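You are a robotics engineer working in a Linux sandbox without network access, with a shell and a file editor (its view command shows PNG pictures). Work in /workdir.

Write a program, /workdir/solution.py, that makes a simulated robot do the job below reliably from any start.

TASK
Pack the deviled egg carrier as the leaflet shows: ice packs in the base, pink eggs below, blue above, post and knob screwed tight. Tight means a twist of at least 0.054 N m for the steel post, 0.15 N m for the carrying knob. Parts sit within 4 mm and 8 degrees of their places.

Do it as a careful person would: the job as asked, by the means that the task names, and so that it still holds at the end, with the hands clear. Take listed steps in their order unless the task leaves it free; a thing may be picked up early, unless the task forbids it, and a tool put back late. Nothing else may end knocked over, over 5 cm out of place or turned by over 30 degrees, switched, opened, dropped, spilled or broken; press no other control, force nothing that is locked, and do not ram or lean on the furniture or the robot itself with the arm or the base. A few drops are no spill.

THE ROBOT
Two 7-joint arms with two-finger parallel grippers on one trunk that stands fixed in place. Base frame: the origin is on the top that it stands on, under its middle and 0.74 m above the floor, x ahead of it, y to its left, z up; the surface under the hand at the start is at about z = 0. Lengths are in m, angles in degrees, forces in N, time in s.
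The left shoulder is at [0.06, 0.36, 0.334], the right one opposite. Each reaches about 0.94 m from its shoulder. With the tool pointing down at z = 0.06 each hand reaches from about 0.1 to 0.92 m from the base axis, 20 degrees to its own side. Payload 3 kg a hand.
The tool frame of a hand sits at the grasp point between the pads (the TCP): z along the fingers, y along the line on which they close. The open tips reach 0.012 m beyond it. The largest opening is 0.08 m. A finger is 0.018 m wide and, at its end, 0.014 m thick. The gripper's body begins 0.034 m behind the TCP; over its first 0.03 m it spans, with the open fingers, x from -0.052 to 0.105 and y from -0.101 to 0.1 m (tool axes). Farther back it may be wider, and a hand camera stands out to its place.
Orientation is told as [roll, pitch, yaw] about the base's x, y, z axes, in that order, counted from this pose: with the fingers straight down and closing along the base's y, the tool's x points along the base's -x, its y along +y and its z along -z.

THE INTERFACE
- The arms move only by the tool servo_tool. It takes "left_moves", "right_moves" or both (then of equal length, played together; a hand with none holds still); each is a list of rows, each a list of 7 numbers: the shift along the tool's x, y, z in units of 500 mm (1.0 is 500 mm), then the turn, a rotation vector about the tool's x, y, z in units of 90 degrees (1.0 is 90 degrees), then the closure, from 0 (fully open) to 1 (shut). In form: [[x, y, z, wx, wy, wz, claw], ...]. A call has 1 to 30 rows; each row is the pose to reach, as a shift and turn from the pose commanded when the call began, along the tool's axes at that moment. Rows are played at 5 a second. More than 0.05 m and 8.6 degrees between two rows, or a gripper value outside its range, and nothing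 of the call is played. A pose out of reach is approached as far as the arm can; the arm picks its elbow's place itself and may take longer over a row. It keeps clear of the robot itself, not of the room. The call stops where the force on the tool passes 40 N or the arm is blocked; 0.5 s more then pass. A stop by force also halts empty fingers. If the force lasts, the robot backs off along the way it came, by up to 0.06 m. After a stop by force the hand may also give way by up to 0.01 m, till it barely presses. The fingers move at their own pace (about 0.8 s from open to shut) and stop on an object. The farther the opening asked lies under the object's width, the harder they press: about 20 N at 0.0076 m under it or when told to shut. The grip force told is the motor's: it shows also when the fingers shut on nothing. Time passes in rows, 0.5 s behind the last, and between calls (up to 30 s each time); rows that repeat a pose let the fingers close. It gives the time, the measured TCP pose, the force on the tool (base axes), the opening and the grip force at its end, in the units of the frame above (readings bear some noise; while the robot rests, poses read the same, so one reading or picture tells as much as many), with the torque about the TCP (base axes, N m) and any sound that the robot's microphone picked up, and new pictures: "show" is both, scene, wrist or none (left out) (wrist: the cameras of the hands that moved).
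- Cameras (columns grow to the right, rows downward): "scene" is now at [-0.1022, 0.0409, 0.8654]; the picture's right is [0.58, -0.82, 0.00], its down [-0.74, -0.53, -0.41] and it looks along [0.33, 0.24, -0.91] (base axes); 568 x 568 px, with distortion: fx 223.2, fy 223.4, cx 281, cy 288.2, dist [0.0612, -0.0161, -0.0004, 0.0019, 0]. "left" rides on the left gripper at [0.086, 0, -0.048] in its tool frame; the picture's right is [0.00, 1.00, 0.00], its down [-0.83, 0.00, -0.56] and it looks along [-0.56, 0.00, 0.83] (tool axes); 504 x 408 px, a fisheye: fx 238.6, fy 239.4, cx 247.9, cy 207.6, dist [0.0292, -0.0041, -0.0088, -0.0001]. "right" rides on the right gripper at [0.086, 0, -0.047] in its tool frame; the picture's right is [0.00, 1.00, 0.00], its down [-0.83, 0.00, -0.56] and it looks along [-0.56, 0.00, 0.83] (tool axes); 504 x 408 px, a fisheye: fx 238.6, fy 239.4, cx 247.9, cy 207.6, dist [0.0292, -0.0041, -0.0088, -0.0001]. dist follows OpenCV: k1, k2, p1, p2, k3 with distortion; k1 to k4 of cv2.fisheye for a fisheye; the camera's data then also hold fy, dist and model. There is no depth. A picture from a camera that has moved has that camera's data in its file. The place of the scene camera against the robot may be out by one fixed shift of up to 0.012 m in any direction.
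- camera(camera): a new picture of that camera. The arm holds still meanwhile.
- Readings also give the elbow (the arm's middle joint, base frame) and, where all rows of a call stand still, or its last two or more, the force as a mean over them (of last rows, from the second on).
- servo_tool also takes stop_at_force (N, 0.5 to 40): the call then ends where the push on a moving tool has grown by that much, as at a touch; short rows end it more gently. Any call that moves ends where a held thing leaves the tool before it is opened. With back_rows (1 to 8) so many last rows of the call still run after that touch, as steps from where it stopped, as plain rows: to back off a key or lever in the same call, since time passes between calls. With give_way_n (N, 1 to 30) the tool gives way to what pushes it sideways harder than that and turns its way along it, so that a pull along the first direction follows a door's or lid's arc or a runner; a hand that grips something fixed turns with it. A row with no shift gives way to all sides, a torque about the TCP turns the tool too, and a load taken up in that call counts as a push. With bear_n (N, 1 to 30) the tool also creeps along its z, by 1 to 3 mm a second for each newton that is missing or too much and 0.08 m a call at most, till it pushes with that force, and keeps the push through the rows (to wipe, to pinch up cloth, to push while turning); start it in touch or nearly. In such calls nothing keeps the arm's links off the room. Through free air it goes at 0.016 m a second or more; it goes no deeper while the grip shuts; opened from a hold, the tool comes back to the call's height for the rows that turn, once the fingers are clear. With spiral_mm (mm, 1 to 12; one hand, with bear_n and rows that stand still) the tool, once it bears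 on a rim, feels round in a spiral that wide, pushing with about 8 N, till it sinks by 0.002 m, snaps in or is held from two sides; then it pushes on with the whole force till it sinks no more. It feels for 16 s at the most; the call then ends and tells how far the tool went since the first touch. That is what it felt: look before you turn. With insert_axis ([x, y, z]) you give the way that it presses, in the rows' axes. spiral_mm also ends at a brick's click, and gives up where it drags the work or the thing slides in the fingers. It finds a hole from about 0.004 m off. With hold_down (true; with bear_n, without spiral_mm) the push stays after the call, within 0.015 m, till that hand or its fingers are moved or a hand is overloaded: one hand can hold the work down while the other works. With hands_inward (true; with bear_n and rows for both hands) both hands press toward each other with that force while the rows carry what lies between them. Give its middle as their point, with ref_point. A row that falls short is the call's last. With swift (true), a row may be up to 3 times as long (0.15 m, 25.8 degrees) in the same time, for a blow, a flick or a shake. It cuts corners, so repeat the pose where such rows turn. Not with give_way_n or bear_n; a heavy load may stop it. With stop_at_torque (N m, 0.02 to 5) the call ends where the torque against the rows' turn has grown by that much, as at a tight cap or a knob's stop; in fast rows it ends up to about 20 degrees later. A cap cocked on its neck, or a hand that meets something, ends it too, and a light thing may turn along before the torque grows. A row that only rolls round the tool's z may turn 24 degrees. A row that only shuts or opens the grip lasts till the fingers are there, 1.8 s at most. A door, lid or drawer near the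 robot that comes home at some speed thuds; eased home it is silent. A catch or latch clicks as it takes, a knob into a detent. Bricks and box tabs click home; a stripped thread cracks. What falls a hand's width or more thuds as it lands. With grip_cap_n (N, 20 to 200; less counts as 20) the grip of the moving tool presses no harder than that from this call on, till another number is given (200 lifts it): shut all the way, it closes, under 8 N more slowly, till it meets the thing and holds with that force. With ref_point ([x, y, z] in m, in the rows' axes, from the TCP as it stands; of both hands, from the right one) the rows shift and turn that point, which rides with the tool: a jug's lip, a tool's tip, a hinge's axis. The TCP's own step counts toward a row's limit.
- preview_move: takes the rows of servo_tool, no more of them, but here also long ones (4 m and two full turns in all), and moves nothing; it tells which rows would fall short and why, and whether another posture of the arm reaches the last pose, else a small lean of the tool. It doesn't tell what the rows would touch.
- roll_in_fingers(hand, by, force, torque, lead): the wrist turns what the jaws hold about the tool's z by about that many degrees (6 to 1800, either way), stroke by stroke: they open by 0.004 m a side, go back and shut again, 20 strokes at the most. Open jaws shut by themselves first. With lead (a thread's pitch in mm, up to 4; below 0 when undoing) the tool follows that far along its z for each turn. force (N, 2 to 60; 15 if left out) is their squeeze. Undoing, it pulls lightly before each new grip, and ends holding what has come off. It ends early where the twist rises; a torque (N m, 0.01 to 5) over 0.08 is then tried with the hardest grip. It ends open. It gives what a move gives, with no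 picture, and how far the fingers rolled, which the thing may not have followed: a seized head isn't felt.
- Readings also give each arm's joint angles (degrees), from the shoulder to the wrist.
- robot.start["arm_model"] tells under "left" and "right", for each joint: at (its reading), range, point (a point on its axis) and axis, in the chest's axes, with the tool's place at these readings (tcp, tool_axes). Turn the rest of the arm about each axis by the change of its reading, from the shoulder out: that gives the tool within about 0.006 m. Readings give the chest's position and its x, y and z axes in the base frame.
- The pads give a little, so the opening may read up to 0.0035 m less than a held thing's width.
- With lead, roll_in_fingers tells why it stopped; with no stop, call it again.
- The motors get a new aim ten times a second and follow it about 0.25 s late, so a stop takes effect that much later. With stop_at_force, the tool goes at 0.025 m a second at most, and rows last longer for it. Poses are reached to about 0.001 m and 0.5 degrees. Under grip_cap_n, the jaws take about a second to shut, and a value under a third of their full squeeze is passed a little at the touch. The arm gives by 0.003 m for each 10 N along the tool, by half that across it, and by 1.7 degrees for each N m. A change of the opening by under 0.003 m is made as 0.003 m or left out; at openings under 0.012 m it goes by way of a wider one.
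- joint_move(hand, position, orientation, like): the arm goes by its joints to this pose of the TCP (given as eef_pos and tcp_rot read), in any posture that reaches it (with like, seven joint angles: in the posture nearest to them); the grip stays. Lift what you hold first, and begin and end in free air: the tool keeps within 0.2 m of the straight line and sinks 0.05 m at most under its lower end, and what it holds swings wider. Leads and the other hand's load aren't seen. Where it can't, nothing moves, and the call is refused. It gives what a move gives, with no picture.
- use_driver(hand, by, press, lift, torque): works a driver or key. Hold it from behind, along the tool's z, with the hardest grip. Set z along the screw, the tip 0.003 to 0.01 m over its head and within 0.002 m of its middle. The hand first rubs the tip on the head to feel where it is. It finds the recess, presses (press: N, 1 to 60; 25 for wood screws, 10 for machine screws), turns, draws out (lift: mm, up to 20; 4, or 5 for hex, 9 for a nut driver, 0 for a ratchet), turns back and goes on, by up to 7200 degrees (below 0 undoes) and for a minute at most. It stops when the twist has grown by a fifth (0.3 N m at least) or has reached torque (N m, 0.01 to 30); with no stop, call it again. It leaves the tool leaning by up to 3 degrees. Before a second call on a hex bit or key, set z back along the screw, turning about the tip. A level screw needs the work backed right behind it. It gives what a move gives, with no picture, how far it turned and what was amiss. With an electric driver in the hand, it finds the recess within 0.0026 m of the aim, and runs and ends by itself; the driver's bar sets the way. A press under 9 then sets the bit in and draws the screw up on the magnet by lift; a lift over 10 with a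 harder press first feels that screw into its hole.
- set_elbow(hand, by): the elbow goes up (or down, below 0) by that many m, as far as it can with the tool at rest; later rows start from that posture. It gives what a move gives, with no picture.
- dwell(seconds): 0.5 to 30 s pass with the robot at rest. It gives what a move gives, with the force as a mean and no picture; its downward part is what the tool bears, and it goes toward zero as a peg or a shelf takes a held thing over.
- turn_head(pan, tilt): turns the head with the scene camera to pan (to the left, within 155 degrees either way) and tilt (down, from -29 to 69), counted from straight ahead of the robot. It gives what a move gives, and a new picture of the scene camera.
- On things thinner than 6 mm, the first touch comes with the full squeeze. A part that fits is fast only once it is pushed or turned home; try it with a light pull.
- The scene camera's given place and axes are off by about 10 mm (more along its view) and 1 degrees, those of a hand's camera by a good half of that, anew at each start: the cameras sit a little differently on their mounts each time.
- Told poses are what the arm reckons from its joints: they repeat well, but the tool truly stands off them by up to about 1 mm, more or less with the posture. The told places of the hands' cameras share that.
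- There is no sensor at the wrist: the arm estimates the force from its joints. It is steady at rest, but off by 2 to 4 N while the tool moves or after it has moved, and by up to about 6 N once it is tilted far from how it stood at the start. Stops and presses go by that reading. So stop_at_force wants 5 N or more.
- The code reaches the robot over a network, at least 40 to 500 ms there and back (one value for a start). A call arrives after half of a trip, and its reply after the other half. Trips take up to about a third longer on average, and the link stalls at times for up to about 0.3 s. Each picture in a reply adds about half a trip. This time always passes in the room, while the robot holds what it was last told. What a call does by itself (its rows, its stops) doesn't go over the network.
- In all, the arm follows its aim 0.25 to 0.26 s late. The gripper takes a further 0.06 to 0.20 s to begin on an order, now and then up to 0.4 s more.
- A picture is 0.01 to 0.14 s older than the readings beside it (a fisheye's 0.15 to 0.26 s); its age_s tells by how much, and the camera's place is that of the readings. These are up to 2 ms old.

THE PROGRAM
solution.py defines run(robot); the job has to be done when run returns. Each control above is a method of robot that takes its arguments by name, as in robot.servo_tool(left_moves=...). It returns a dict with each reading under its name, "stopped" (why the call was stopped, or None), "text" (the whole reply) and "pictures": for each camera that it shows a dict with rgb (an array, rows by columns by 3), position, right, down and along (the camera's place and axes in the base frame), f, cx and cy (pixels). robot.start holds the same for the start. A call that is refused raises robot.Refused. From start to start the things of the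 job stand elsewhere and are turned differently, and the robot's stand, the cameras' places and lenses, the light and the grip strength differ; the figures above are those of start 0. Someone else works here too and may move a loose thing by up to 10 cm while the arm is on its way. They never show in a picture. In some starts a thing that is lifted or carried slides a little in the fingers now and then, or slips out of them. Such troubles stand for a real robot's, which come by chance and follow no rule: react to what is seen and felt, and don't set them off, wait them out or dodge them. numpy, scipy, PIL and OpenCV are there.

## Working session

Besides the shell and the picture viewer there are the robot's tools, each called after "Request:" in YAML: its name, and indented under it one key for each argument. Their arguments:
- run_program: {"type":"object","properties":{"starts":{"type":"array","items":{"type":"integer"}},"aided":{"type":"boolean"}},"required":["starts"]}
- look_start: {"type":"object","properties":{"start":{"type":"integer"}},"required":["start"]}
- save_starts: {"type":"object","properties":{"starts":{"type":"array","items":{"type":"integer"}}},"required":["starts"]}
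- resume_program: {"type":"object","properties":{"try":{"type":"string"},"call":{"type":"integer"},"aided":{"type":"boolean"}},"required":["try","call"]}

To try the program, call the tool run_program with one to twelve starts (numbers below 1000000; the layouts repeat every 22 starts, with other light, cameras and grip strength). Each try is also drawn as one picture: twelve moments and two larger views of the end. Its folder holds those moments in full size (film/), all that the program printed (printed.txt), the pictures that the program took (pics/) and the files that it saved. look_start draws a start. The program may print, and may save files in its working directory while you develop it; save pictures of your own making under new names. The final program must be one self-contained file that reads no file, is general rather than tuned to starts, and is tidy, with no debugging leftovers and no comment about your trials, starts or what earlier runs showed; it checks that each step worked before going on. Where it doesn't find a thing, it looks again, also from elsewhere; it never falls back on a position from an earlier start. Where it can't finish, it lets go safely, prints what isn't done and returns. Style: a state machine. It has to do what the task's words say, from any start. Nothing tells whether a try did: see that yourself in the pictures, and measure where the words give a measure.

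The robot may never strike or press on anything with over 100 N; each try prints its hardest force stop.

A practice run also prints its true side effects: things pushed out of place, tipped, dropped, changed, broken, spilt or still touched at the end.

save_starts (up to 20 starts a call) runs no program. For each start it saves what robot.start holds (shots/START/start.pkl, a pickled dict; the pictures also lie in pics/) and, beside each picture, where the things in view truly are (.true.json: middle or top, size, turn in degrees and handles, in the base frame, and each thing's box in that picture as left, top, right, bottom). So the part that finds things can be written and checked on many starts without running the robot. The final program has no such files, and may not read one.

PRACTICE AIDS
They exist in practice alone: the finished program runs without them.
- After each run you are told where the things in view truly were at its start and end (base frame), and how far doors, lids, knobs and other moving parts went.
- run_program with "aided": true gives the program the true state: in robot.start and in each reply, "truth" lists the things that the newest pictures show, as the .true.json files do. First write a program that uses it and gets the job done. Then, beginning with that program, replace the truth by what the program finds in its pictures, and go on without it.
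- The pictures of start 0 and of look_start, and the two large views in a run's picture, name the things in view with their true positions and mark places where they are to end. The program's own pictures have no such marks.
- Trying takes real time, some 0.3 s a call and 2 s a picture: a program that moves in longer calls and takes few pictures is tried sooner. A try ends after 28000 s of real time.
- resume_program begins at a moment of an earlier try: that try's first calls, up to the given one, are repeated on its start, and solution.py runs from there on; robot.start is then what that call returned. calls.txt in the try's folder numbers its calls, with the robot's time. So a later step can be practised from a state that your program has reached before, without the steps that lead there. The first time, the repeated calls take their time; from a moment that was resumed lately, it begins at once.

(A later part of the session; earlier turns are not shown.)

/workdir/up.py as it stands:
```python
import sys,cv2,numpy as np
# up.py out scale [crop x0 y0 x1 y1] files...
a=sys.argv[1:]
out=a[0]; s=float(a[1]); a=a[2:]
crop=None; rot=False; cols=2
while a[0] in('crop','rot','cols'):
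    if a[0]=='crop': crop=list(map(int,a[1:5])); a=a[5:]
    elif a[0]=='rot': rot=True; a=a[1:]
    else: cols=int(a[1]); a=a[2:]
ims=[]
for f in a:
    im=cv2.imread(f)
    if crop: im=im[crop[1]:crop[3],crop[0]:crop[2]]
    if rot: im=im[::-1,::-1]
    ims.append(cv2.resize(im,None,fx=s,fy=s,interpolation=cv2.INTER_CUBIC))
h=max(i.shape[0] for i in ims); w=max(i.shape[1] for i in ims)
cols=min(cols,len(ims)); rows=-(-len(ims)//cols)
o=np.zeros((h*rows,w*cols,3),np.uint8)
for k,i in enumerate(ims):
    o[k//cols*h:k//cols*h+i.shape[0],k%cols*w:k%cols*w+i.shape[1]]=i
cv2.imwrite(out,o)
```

View /workdir/v/a.png

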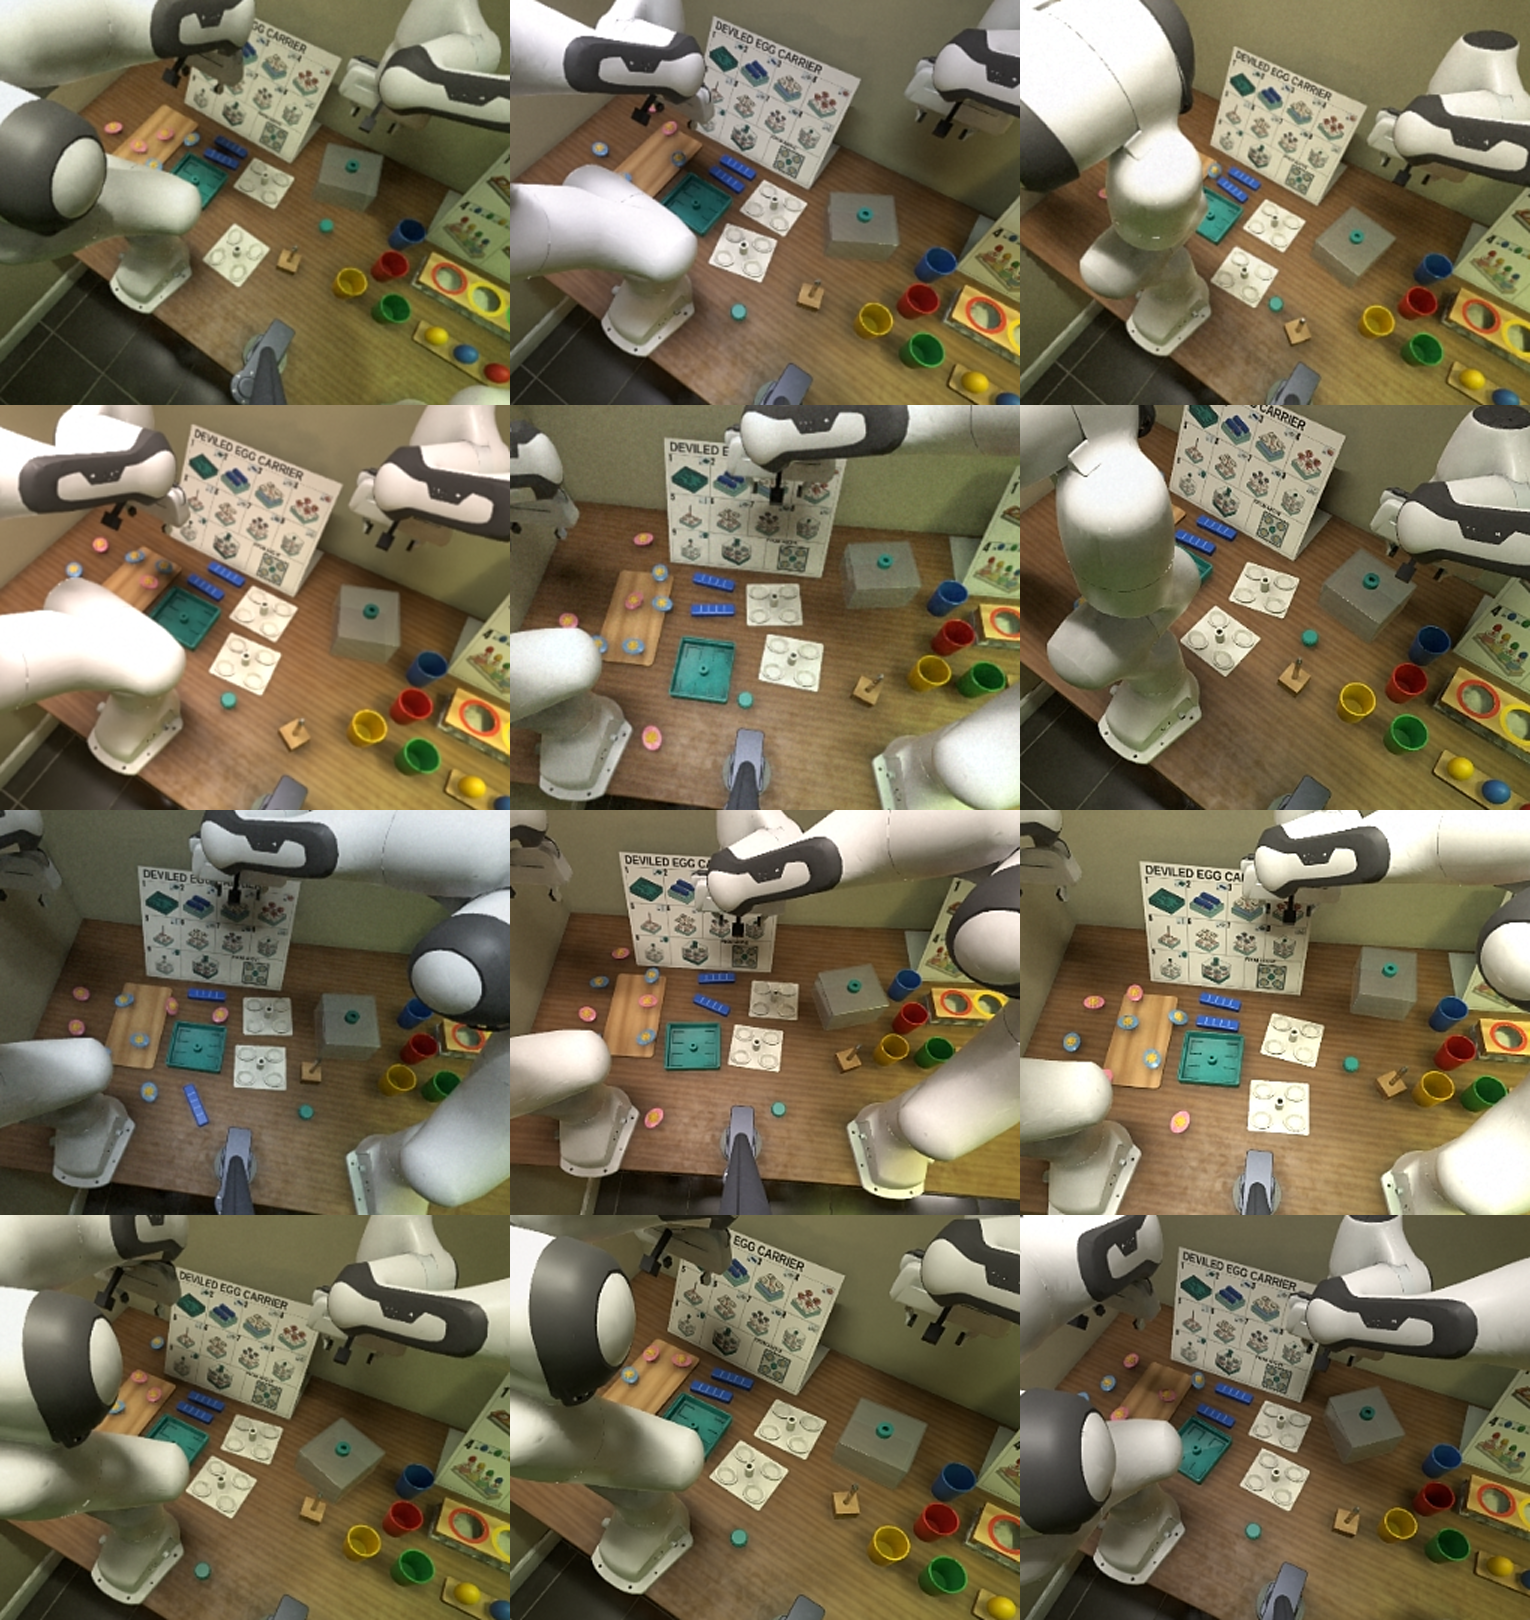

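View /workdir/v/b.png

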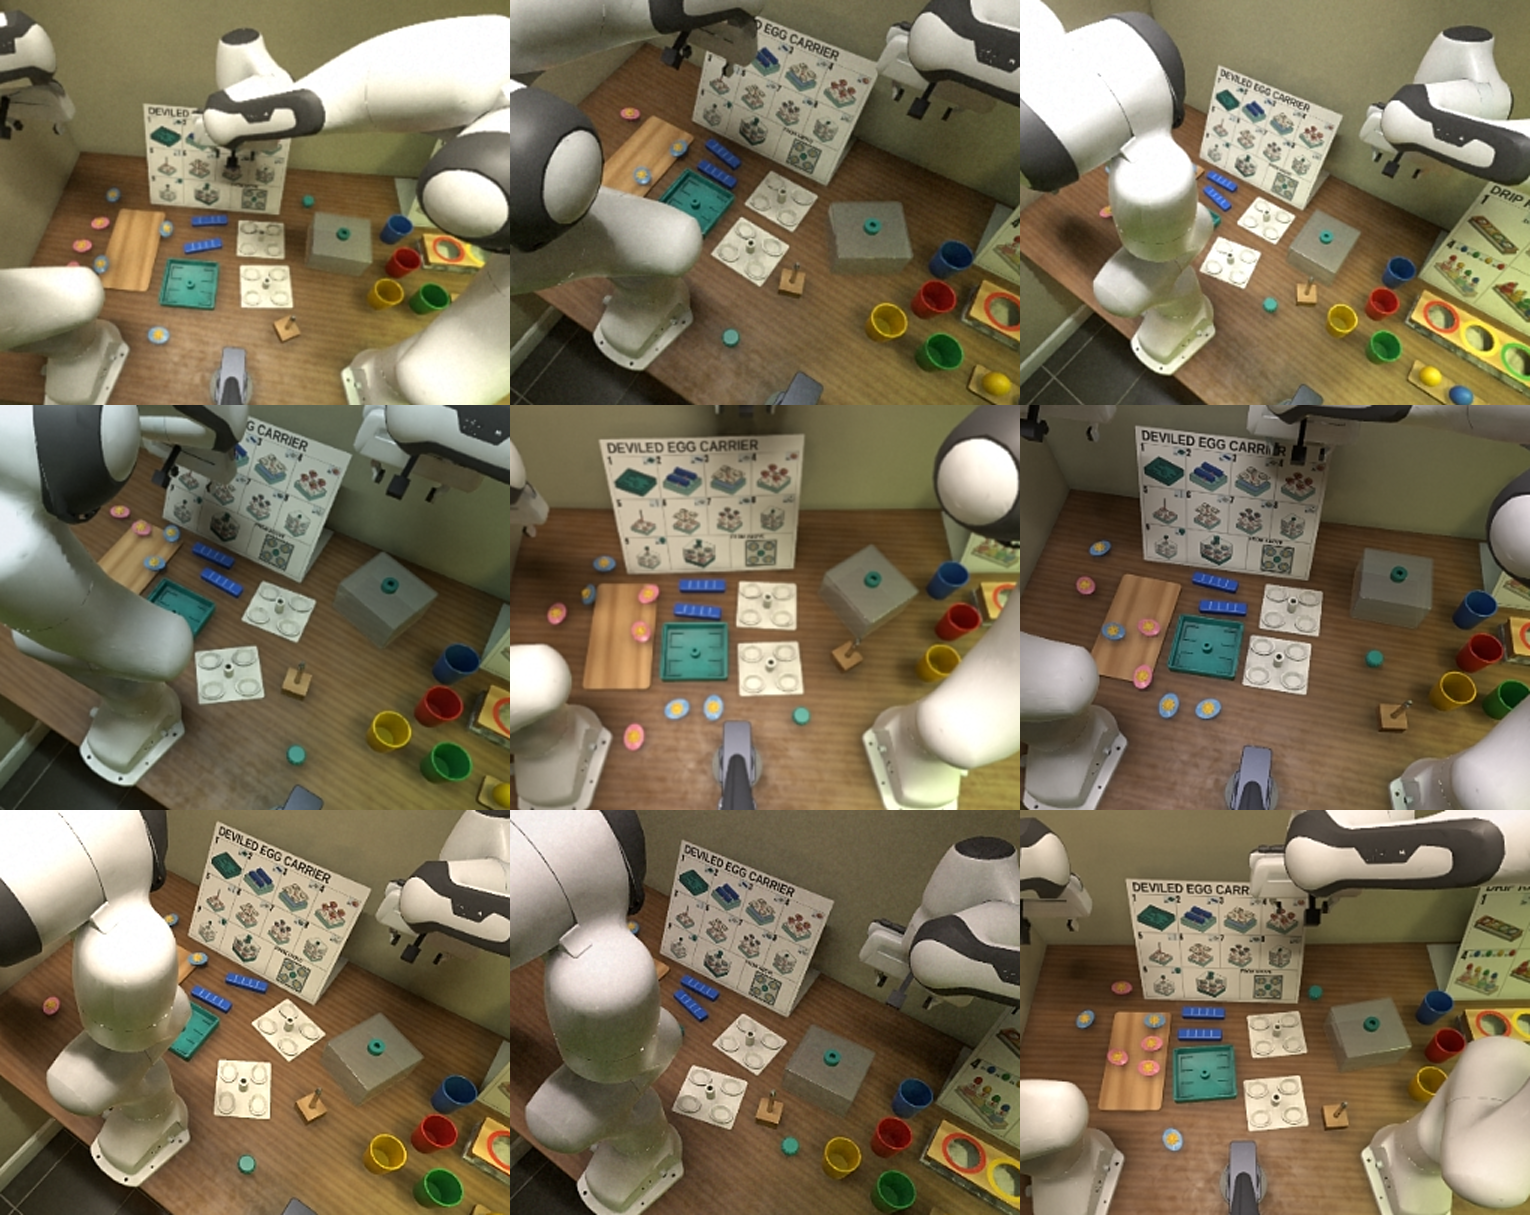

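```bash
cd /workdir; mkdir -p dev; cat > dev/plib.py <<'E'
import numpy as np, cv2, pickle, time, os
from scipy.spatial.transform import Rotation as Rot
R0=np.diag([-1.,1.,-1.])
def rpy(r,p,y): return Rot.from_euler('xyz',[r,p,y],degrees=True).as_matrix()@R0
def down(y): return rpy(0,0,y)
class Rig:
    def __init__(s,robot):
        s.r=robot; s.last=robot.start; s.claw={'left':0.,'right':0.}; s.n=0
        for h in s.claw:
            if s.last[h+'_grip_force']>2: s.claw[h]=1.
            else: s.claw[h]=float(np.clip(1-s.last[h+'_gripper_width']/.08,0,1))
    def pose(s,h): return np.array(s.last[h+'_eef_pos'],float), rpy(*s.last[h+'_tcp_rot'])
    def call(s,name,**k):
        s.last=getattr(s.r,name)(**k); return s.last
    def rows(s,h,way,step=.04,turn=8.):
        p0,Ra=s.pose(h); p,R=p0,Ra; out=[]
        for q,Q in way:
            q=np.array(q,float)
            rv=Rot.from_matrix(R.T@Q).as_rotvec()
            n=max(1,int(np.ceil(np.linalg.norm(q-p)/step)),int(np.ceil(np.degrees(np.linalg.norm(rv))/turn)))
            for i in range(1,n+1):
                out.append((p+(q-p)*i/n,R@Rot.from_rotvec(rv*i/n).as_matrix()))
            p,R=q,Q
        return out
    def go(s,h,p,R,step=.04,turn=8.,claw=None,hold=1,**k):
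        if claw is not None: s.claw[h]=claw
        pts=s.rows(h,[(p,R)],step,turn); pts+= [pts[-1]]*hold
        while pts:
            p0,Ra=s.pose(h); n=20 if len(pts)>22 else len(pts)
            rows=[list(Ra.T@(q-p0)/.5)+list(Rot.from_matrix(Ra.T@Q).as_rotvec()/(np.pi/2))+[s.claw[h]] for q,Q in pts[:n]]
            pts=pts[n:]
            s.call('servo_tool',**{h+'_moves':[[float(x) for x in r] for r in rows]},**k)
            if s.last['stopped']: print('STOP',s.last['stopped']); break
        e=s.pose(h)[0]-p
        if np.linalg.norm(e)>.003: print('short',h,p,e)
        return s.last
    def grip(s,h,c,**k):
        s.claw[h]=c
        return s.call('servo_tool',**{h+'_moves':[[0,0,0,0,0,0,c]]},**k)
    def snap(s,cam,tag):
        r=s.call('camera',camera=cam)
        pickle.dump(r,open(f'{tag}.pkl','wb'))
        cv2.imwrite(f'{tag}.png',r['pictures'][cam]['rgb'][...,::-1])
        return r
    def view(s,h,target,dist,yaw,pitch=0,tag='x'):
        R=down(yaw)@Rot.from_euler('y',pitch,degrees=True).as_matrix()
        c=np.array(target)-R@np.array([-.56,0,.83])*dist
        p=c-R@np.array([.086,0,-.048])
        s.go(h,p,R)
        return s.snap(h,tag)
E
cat > dev/p1.py <<'E'
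def run(robot):
    g=Rig(robot)
    print(robot.start.keys()); print(robot.start['truth'] if 'truth' in robot.start else None)
    g.go('right',[.45,-.25,.33],down(0))
    print(g.last['text'])
    h='left'
    g.view(h,[.60,.54,.15],.22,0,-20,'leaf1')
    print(g.last['text'])
    g.view(h,[.60,.34,.15],.22,0,-20,'leaf2')
    g.go(h,[.35,.43,.25],down(0))
    g.view(h,[.301,.43,.01],.18,0,0,'base1')
    g.view(h,[.301,.43,.01],.18,90,0,'base2')
    g.view(h,[.301,.43,.01],.2,90,34,'base3')
    g.view(h,[.42,.42,.01],.18,0,0,'ice1')
    g.view(h,[.424,.264,.01],.19,0,0,'tray1')
    g.view(h,[.424,.264,.01],.19,-60,0,'tray2')
    g.view(h,[.382,.609,.03],.2,0,0,'egg0')
    g.view(h,[.382,.609,.03],.13,0,0,'egg1')
    g.view(h,[.382,.609,.03],.13,60,0,'egg2')
    g.go(h,[.35,.55,.3],down(0))
    h='right'
    g.view(h,[.238,.073,.1],.18,90,0,'post1')
    g.view(h,[.238,.073,.1],.18,90,-30,'post2')
    g.view(h,[.238,.073,.12],.13,90,0,'post3')
    g.view(h,[.389,.041,.02],.25,90,0,'knob0')
    g.view(h,[.389,.041,.02],.14,90,0,'knob1')
    g.view(h,[.389,.041,.02],.3,90,0,'knob2')
    g.view(h,[.545,.069,.1],.2,90,0,'cover1')
    g.view(h,[.545,.069,.1],.2,0,0,'cover2')
    g.view(h,[.545,.069,.1],.14,0,0,'cover3')
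E
cat dev/plib.py dev/p1.py > solution.py
```

```text
(no output)
```

Request:
run_program:
  starts: [0]
  aided: true

```text
start 0: the program crashed; ended at 5 s after 3 calls; force stops 0; side effects: none; picture: runs/004_start0/film.png
truly, at the start (base frame, m): carrier base middle [0.301, 0.43, 0.017], turned -89.0 degrees; ice pack middle [0.414, 0.416, 0.01], turned -83.0 degrees; ice pack middle [0.47, 0.419, 0.01], turned -90.0 degrees; egg tray middle [0.183, 0.202, 0.021], turned -4.0 degrees; pink deviled egg middle [0.382, 0.609, 0.026], turned 149.0 degrees; pink deviled egg middle [0.311, 0.766, 0.016], turned -42.0 degrees; pink deviled egg middle [0.298, 0.646, 0.026], turned 96.0 degrees; egg tray middle [0.424, 0.264, 0.021], turned -88.0 degrees; blue deviled egg middle [0.27, 0.562, 0.026], turned 85.0 degrees; blue deviled egg middle [0.144, 0.465, 0.016], turned -64.0 degrees; blue deviled egg middle [0.168, 0.662, 0.016], turned -176.0 degrees; blue deviled egg middle [0.42, 0.535, 0.016], turned 173.0 degrees; clear cover middle [0.545, 0.069, 0.054], turned 107.0 degrees; steel post middle [0.238, 0.073, 0.066], turned -78.0 degrees; carrying knob middle [0.389, 0.041, 0.017], turned 161.0 degrees; blue dye cup middle [0.472, -0.143, 0.038], turned -90.0 degrees
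truly, at the end (base frame, m): carrier base middle [0.301, 0.43, 0.017], turned -89.0 degrees; ice pack middle [0.414, 0.416, 0.01], turned -83.0 degrees; ice pack middle [0.47, 0.419, 0.01], turned -90.0 degrees; egg tray middle [0.183, 0.202, 0.021], turned -4.0 degrees; pink deviled egg middle [0.382, 0.609, 0.026], turned 149.0 degrees; pink deviled egg middle [0.298, 0.646, 0.026], turned 96.0 degrees; egg tray middle [0.424, 0.264, 0.021], turned -88.0 degrees; blue deviled egg middle [0.42, 0.535, 0.016], turned 173.0 degrees; clear cover middle [0.545, 0.069, 0.054], turned 107.0 degrees; steel post middle [0.238, 0.073, 0.066], turned -78.0 degrees; carrying knob middle [0.389, 0.041, 0.017], turned 161.0 degrees; leaflet middle [0.629, 0.443, 0.133], turned -91.0 degrees; blue dye cup middle [0.472, -0.143, 0.038], turned -90.0 degrees; serving board middle [0.352, 0.63, 0.005], turned -90.0 degrees; red dye cup middle [0.362, -0.143, 0.038], turned -90.0 degrees; leaflet middle [0.616, -0.405, 0.133], turned -90.0 degrees
gg', 'centre': [0.168, 0.662, 0.016], 'size': [0.054, 0.041, 0.031], 'yaw': -176.0, 'tilt': 0, 'foot_top_z': [0.0, 0.031]}, {'name': 'blue deviled egg', 'centre': [0.42, 0.535, 0.016], 'size': [0.054, 0.041, 0.031], 'yaw': 173.0, 'tilt': 0, 'foot_top_z': [0.0, 0.031]}, {'name': 'clear cover', 'centre': [0.545, 0.069, 0.054], 'size': [0.158, 0.142, 0.107], 'yaw': 107.0, 'tilt': 0, 'foot_top_z': [0.0, 0.107]}, {'name': 'steel post', 'centre': [0.238, 0.073, 0.066], 'size': [0.012, 0.012, 0.123], 'yaw': -78.0, 'tilt': 0, 'foot_top_z': [0.004, 0.127]}, {'name': 'carrying knob', 'centre': [0.389, 0.041, 0.017], 'size': [0.038, 0.038, 0.033], 'yaw': 161.0, 'tilt': 0, 'foot_top_z': [0.0, 0.033]}, {'name': 'blue dye cup', 'centre': [0.472, -0.143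, 0.038], 'size': [0.068, 0.068, 0.075], 'yaw': -90.0, 'tilt': 0, 'foot_top_z': [0.0, 0.075]}]
time: 2.6
left_eef_pos: [0.3773, 0.4409, 0.3182]
left_tcp_rot: [0.0, 0.0, -0.1]
left_ft_force: [-0.1, -0.2, 0.5]
left_moment: [0.01, -0.02, 0.02]
left_gripper_width: 0.08
left_grip_force: 0.0
left_joint angles: [-15.1, -39.8, 0.8, 157.4, 0.6, 62.5, -14.9]
left_elbow: [-0.074, 0.3229, 0.6299]
right_eef_pos: [0.4498, -0.2496, 0.3302]
right_tcp_rot: [0.1, -0.1, 0.0]
right_ft_force: [-1.5, 0.9, -1.7]
right_moment: [-0.12, -0.07, -0.18]
right_gripper_width: 0.08
right_grip_force: 0.1
right_joint angles: [-24.4, -31.2, 37.0, 143.7, 20.5, 63.5, -1.1]
right_elbow: [-0.0171, -0.2699, 0.6381]
right joints allow a turn about the tool's z of: [150.0, -230.0]
chest position: [-0.0002, -0.0, 0.334]
chest axes: [[1.0, -0.0001, 0.0], [0.0001, 1.0, 0.0], [0.0, 0.0, 1.0]]
head pan, tilt: [35.3, 65.8]
taken
Traceback (most recent call last):
  File "solution.py", line 59, in run
    g.view(h,[.60,.34,.15],.22,0,-20,'leaf2')
    ~~~~~~^^^^^^^^^^^^^^^^^^^^^^^^^^^^^^^^^^^
  File "solution.py", line 49, in view
    s.go(h,p,R)
    ~~~~^^^^^^^
  File "solution.py", line 27, in go
    pts=s.rows(h,[(p,R)],step,turn); pts+= [pts[-1]]*hold
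  File "solution.py", line 16, in rows
    p0,Ra=s.pose(h); p,R=p0,Ra; out=[]
          ~~~~~~^^^
  File "solution.py", line 12, in pose
    def pose(s,h): return np.array(s.last[h+'_eef_pos'],float), rpy(*s.last[h+'_tcp_rot'])
                                   ~~~~~~^^^^^^^^^^^^^^
KeyError: 'left_eef_pos'
```

```bash
cd /workdir; python3 - <<'E'
s=open('dev/plib.py').read()
s=s.replace("s.last=getattr(s.r,name)(**k); return s.last","r=getattr(s.r,name)(**k); s.last={**s.last,**r}; return s.last")
open('dev/plib.py','w').write(s)
s=open('dev/p1.py').read()
s=s.replace("    print(robot.start.keys()); print(robot.start['truth'] if 'truth' in robot.start else None)\n","").replace("    print(g.last['text'])\n","")
open('dev/p1.py','w').write(s)
E
cat dev/plib.py dev/p1.py > solution.py; ls -R runs/004_start0 | head -40; cat runs/004_start0/calls.txt | cut -c1-200
```

```text
runs/004_start0:
calls.txt
film
film.png
leaf1.pkl
leaf1.png
pics
printed.txt
solution.py

runs/004_start0/film:
00_0s.png
01_0s.png
02_0s.png
03_0s.png
04_0s.png
05_0s.png
06_5s.png
07_5s.png
08_5s.png
09_5s.png
10_5s.png
11_5s.png

runs/004_start0/pics:
000_left.json
000_left.png
000_right.json
000_right.png
000_scene.json
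000_scene.png
003_left.json
003_left.png
1 2.6 s servo_tool
2 4.5 s servo_tool
3 4.7 s camera
```

Request:
run_program:
  starts: [0]
  aided: true

```text
start 0: the program ran to its end; ended at 56 s after 43 calls; force stops 0; side effects: none; picture: runs/005_start0/film.png
truly, at the start (base frame, m): carrier base middle [0.301, 0.43, 0.017], turned -89.0 degrees; ice pack middle [0.414, 0.416, 0.01], turned -83.0 degrees; ice pack middle [0.47, 0.419, 0.01], turned -90.0 degrees; egg tray middle [0.183, 0.202, 0.021], turned -4.0 degrees; pink deviled egg middle [0.382, 0.609, 0.026], turned 149.0 degrees; pink deviled egg middle [0.311, 0.766, 0.016], turned -42.0 degrees; pink deviled egg middle [0.298, 0.646, 0.026], turned 96.0 degrees; egg tray middle [0.424, 0.264, 0.021], turned -88.0 degrees; blue deviled egg middle [0.27, 0.562, 0.026], turned 85.0 degrees; blue deviled egg middle [0.144, 0.465, 0.016], turned -64.0 degrees; blue deviled egg middle [0.168, 0.662, 0.016], turned -176.0 degrees; blue deviled egg middle [0.42, 0.535, 0.016], turned 173.0 degrees; clear cover middle [0.545, 0.069, 0.054], turned 107.0 degrees; steel post middle [0.238, 0.073, 0.066], turned -78.0 degrees; carrying knob middle [0.389, 0.041, 0.017], turned 161.0 degrees; blue dye cup middle [0.472, -0.143, 0.038], turned -90.0 degrees
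truly, at the end (base frame, m): carrier base middle [0.301, 0.43, 0.017], turned -89.0 degrees; ice pack middle [0.414, 0.416, 0.01], turned -83.0 degrees; ice pack middle [0.47, 0.419, 0.01], turned -90.0 degrees; egg tray middle [0.183, 0.202, 0.021], turned -4.0 degrees; pink deviled egg middle [0.382, 0.609, 0.026], turned 149.0 degrees; pink deviled egg middle [0.311, 0.766, 0.016], turned -42.0 degrees; pink deviled egg middle [0.298, 0.646, 0.026], turned 96.0 degrees; egg tray middle [0.424, 0.264, 0.021], turned -88.0 degrees; blue deviled egg middle [0.27, 0.562, 0.026], turned 85.0 degrees; blue deviled egg middle [0.168, 0.662, 0.016], turned -176.0 degrees; blue deviled egg middle [0.42, 0.535, 0.016], turned 173.0 degrees; clear cover middle [0.545, 0.069, 0.054], turned 107.0 degrees; steel post middle [0.238, 0.073, 0.066], turned -78.0 degrees; carrying knob middle [0.389, 0.041, 0.017], turned 161.0 degrees; blue dye cup middle [0.472, -0.143, 0.038], turned -90.0 degrees; serving board middle [0.352, 0.63, 0.005], turned -90.0 degrees
short left [0.2862 0.43   0.1114] [0.0209 0.0002 0.0435]
short left [0.301  0.4152 0.1114] [0.0066 0.0126 0.0341]
short right [0.238  0.0582 0.2014] [ 0.0188 -0.0281  0.0121]
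short right [0.238  0.0862 0.1799] [ 0.0006 -0.0226 -0.0002]
```

```bash
cd /workdir; R=runs/005_start0; python3 up.py v/a.png 2 rot $R/leaf1.png $R/leaf2.png; python3 up.py v/b.png 1.6 rot $R/base1.png $R/base3.png $R/tray1.png $R/tray2.png; ls -la --time-style=full-iso $R | head -5
```

```text
total 18768
drwxr-xr-x 4 agent agent    4096 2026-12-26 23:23:09.703400144 +0000 .
drwxr-xr-x 5 agent agent    4096 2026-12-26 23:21:44.555396553 +0000 ..
-rw-r--r-- 1 agent agent  622637 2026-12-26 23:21:58.976242724 +0000 base1.pkl
-rw-r--r-- 1 agent agent  291302 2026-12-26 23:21:58.983397161 +0000 base1.png
```

View /workdir/v/a.png

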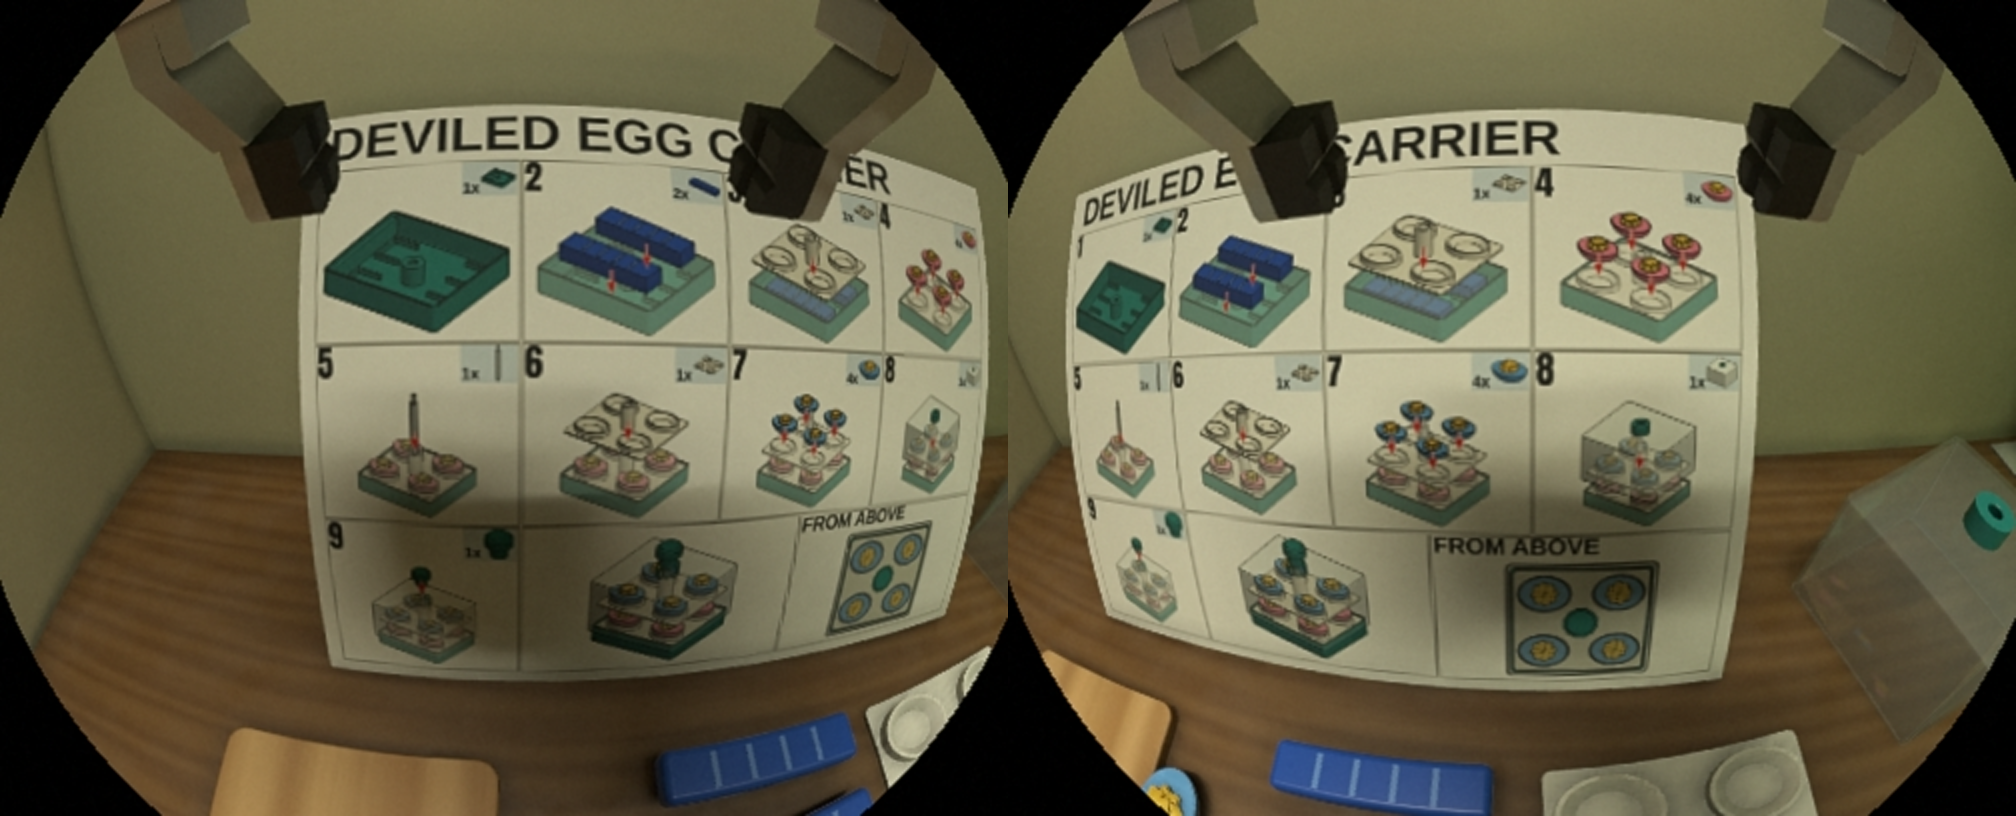

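View /workdir/v/b.png

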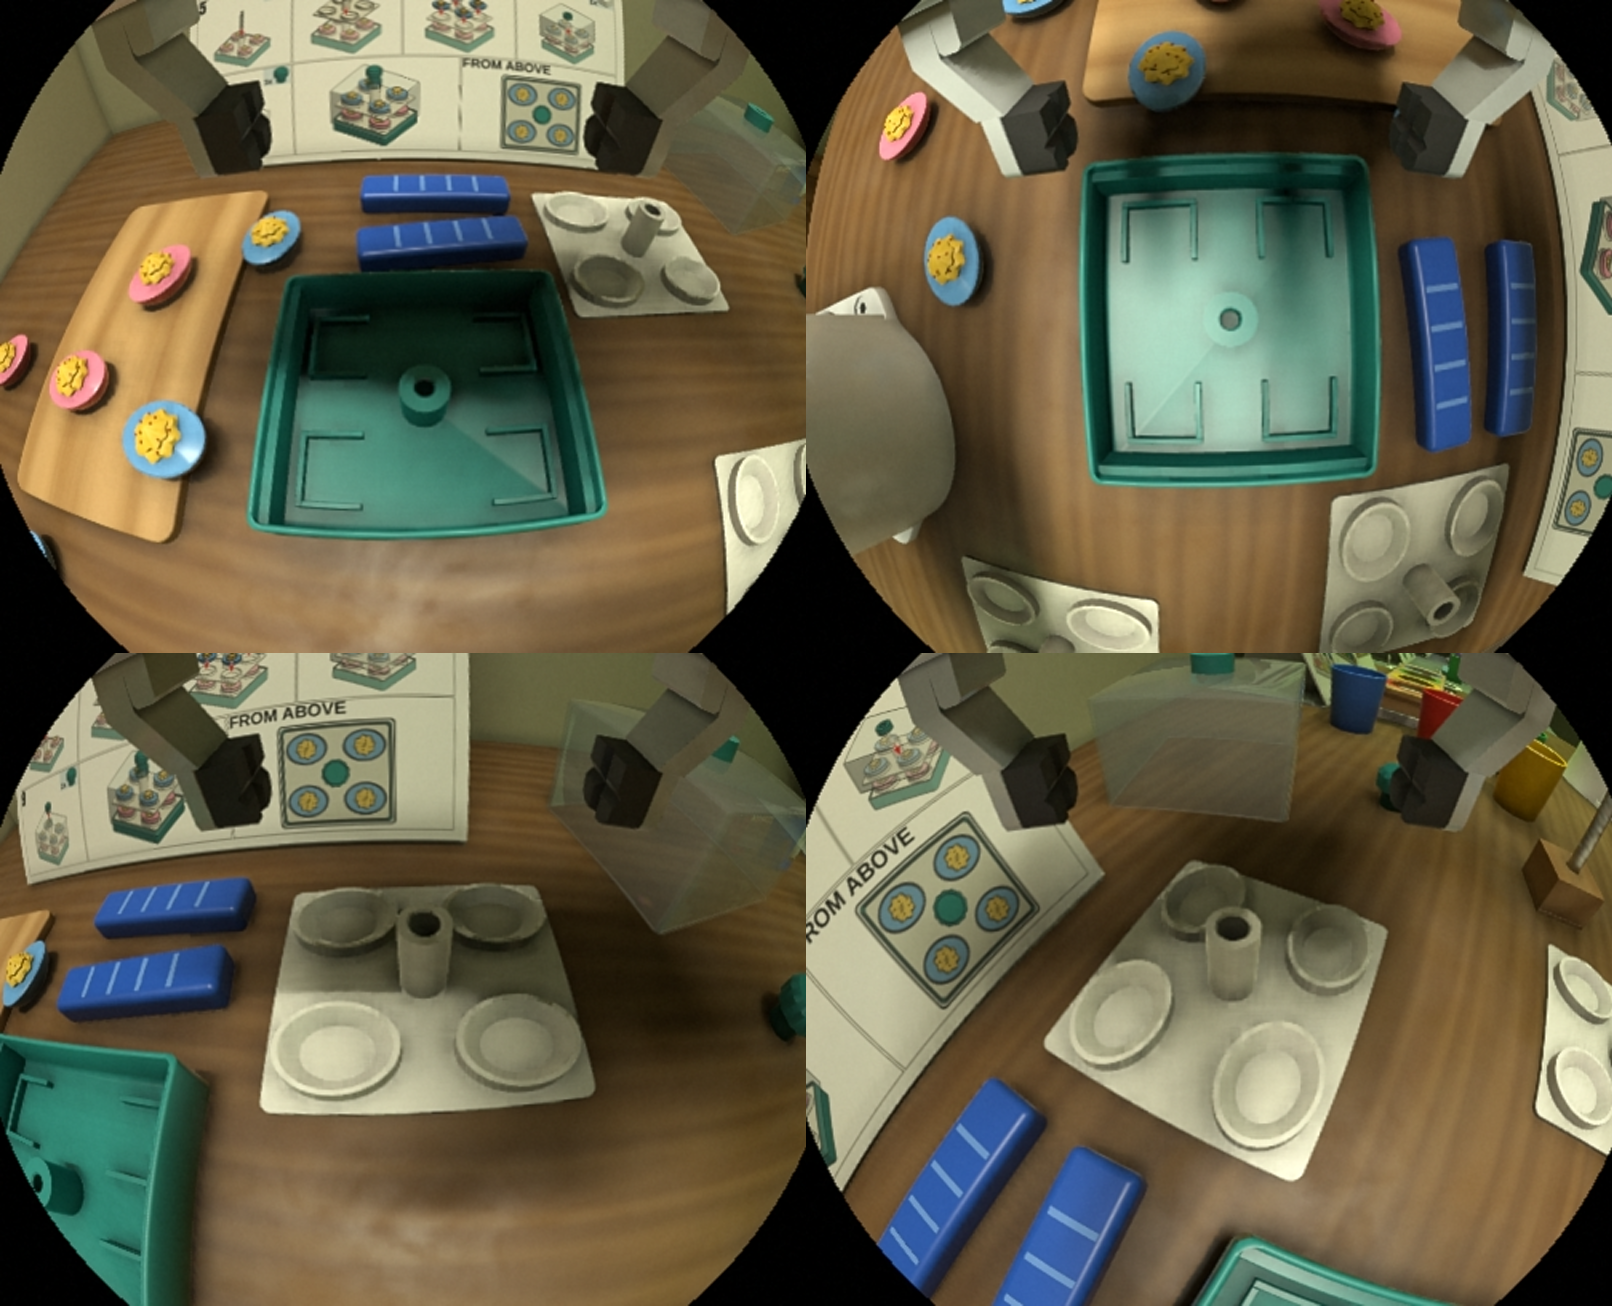

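```bash
cd /workdir; R=runs/005_start0; python3 up.py v/a.png 1.3 rot cols 3 $R/post1.png $R/post2.png $R/post3.png $R/knob1.png $R/egg1.png $R/egg2.png $R/cover1.png $R/cover2.png $R/cover3.png
```

```text
(no output)
```

View /workdir/v/a.png

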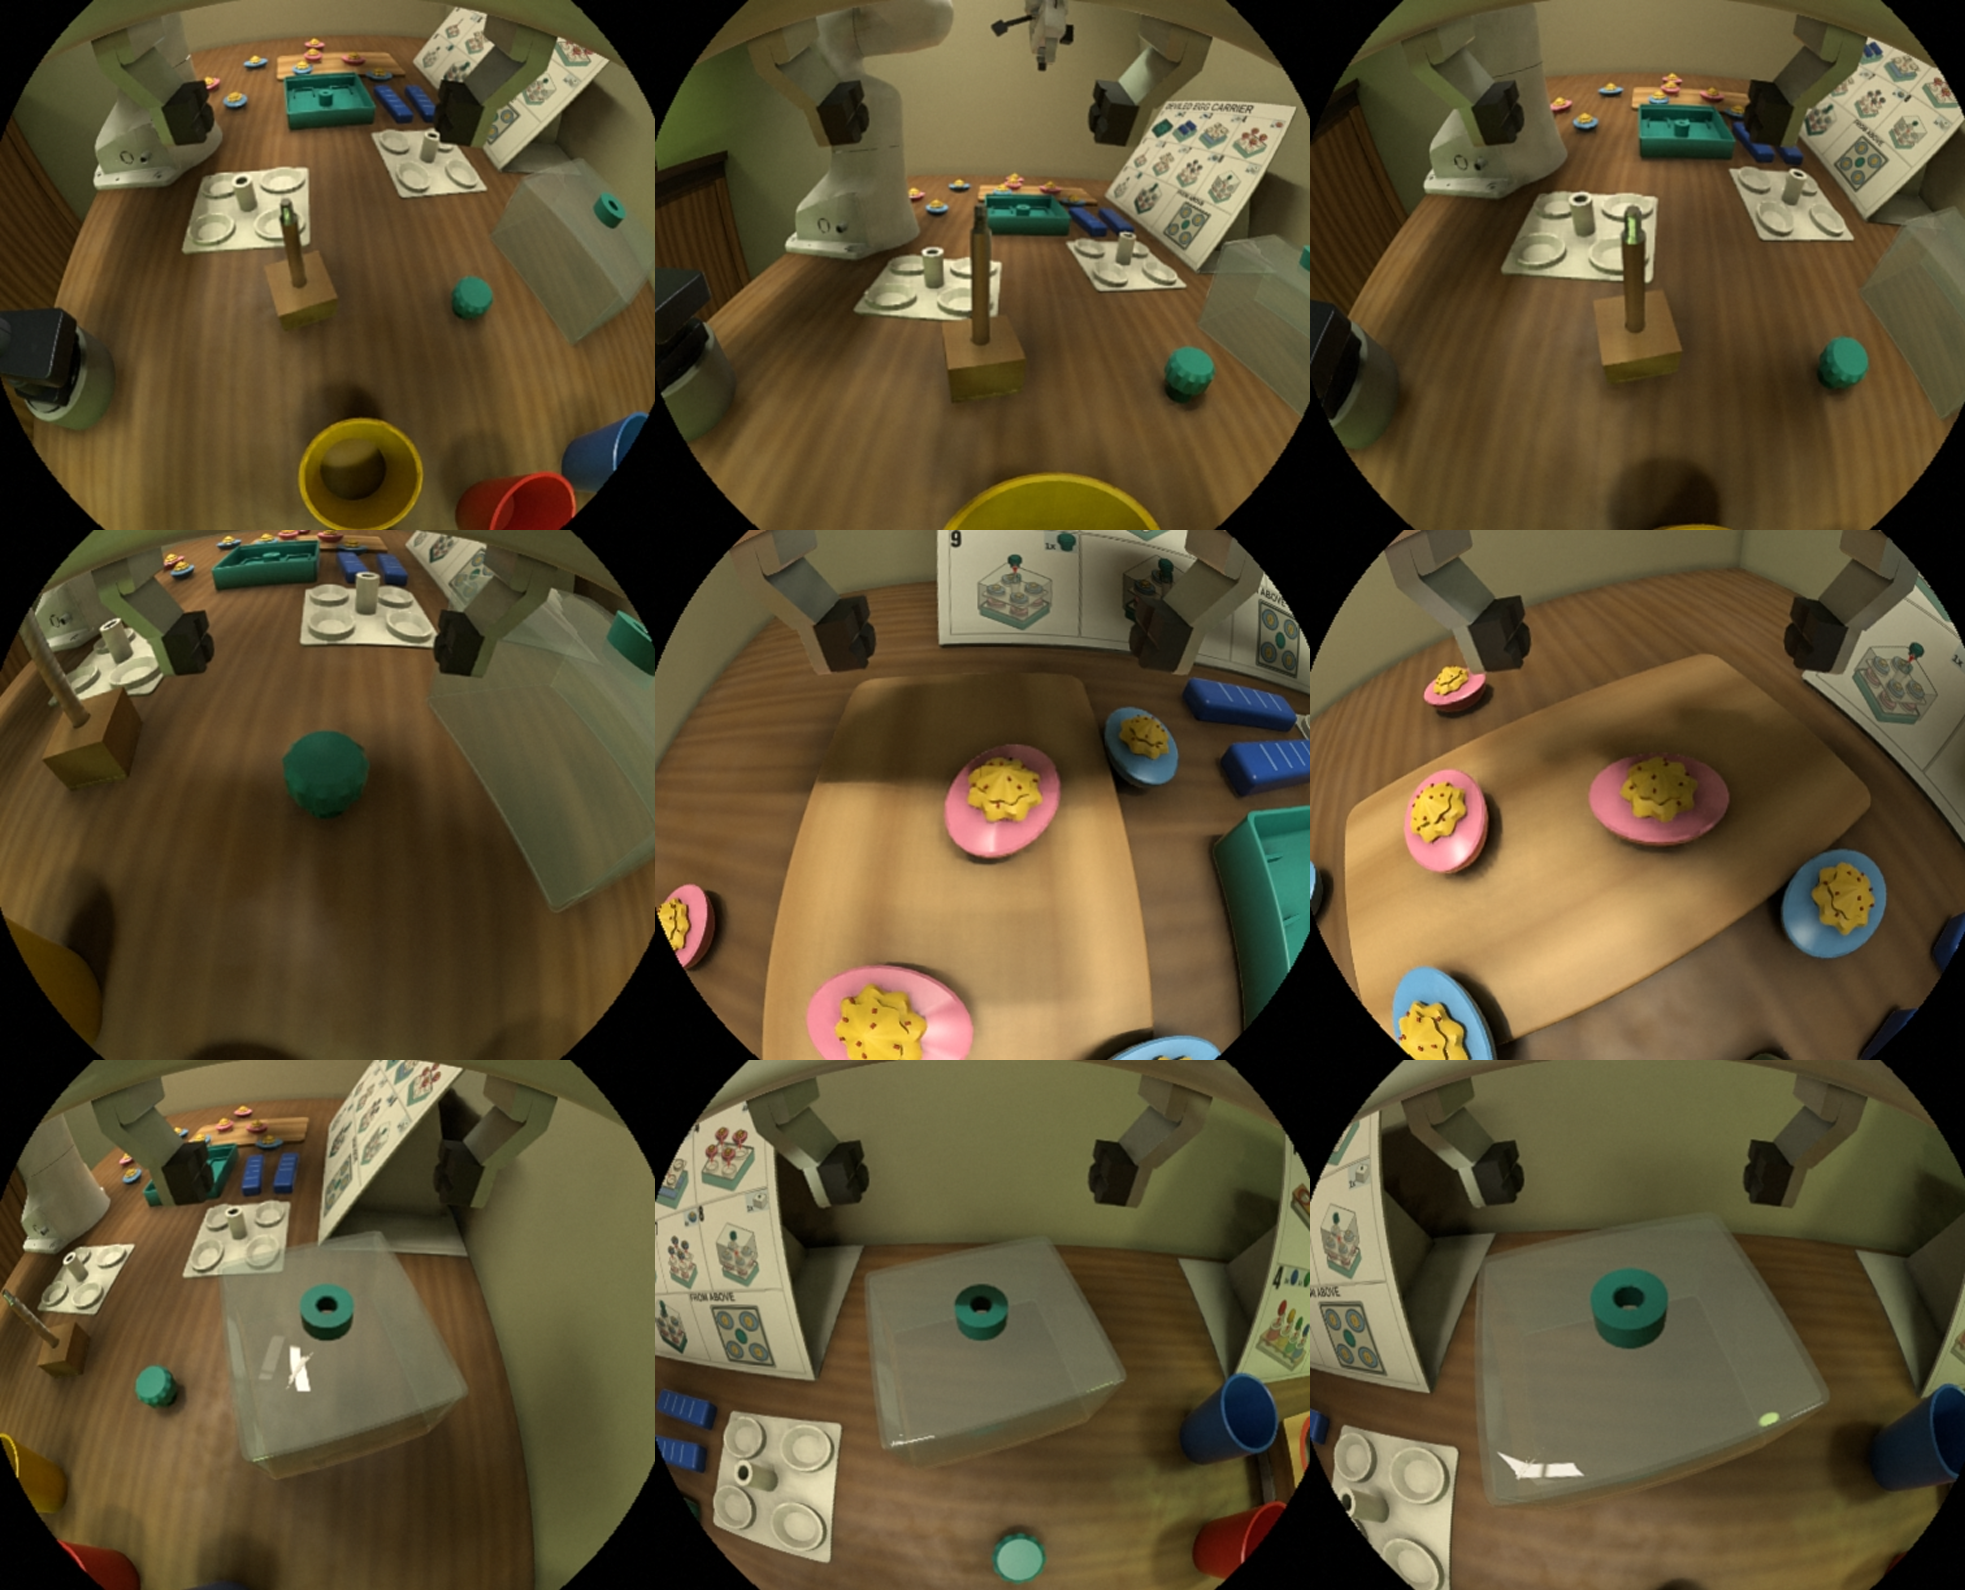

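```bash
cd /workdir; cat > dev/p2.py <<'E'
def prev(g,h,way):
    p0,Ra=g.pose(h)
    rows=[[float(x) for x in list(Ra.T@(np.array(q)-p0)/.5)+list(Rot.from_matrix(Ra.T@Q).as_rotvec()/(np.pi/2))+[g.claw[h]]] for q,Q in way]
    t=time.time()
    try:
        r=g.r.preview_move(**{h+'_moves':rows})
        print('   ',round(time.time()-t,2),{k:v for k,v in r.items() if k!='truth'})
    except g.r.Refused as e: print('REF',e)
def run(robot):
    g=Rig(robot)
    g.go('right',[.45,-.25,.33],down(0))
    for p,y in [([.301,.43,.02],0),([.27,.40,.05],0),([.27,.40,.05],90),([.27,.40,.05],180),([.144,.465,.016],26),([.144,.465,.016],-154),([.144,.465,.016],116),([.144,.465,.016],-64),([.183,.202,.03],0)]:
        print(p,y)
        prev(g,'left',[(np.array(p)+[0,0,.1],down(y)),(p,down(y))])
    prev(g,'right',[([.144,.465,.116],down(26)),([.144,.465,.016],down(26))])
E
cat dev/plib.py dev/p2.py > solution.py; R=runs/005_start0; python3 up.py v/a.png 4 crop 200 130 320 300 rot cols 4 $R/post2.png $R/post3.png $R/knob1.png $R/tray2.png
```

```text
(no output)
```

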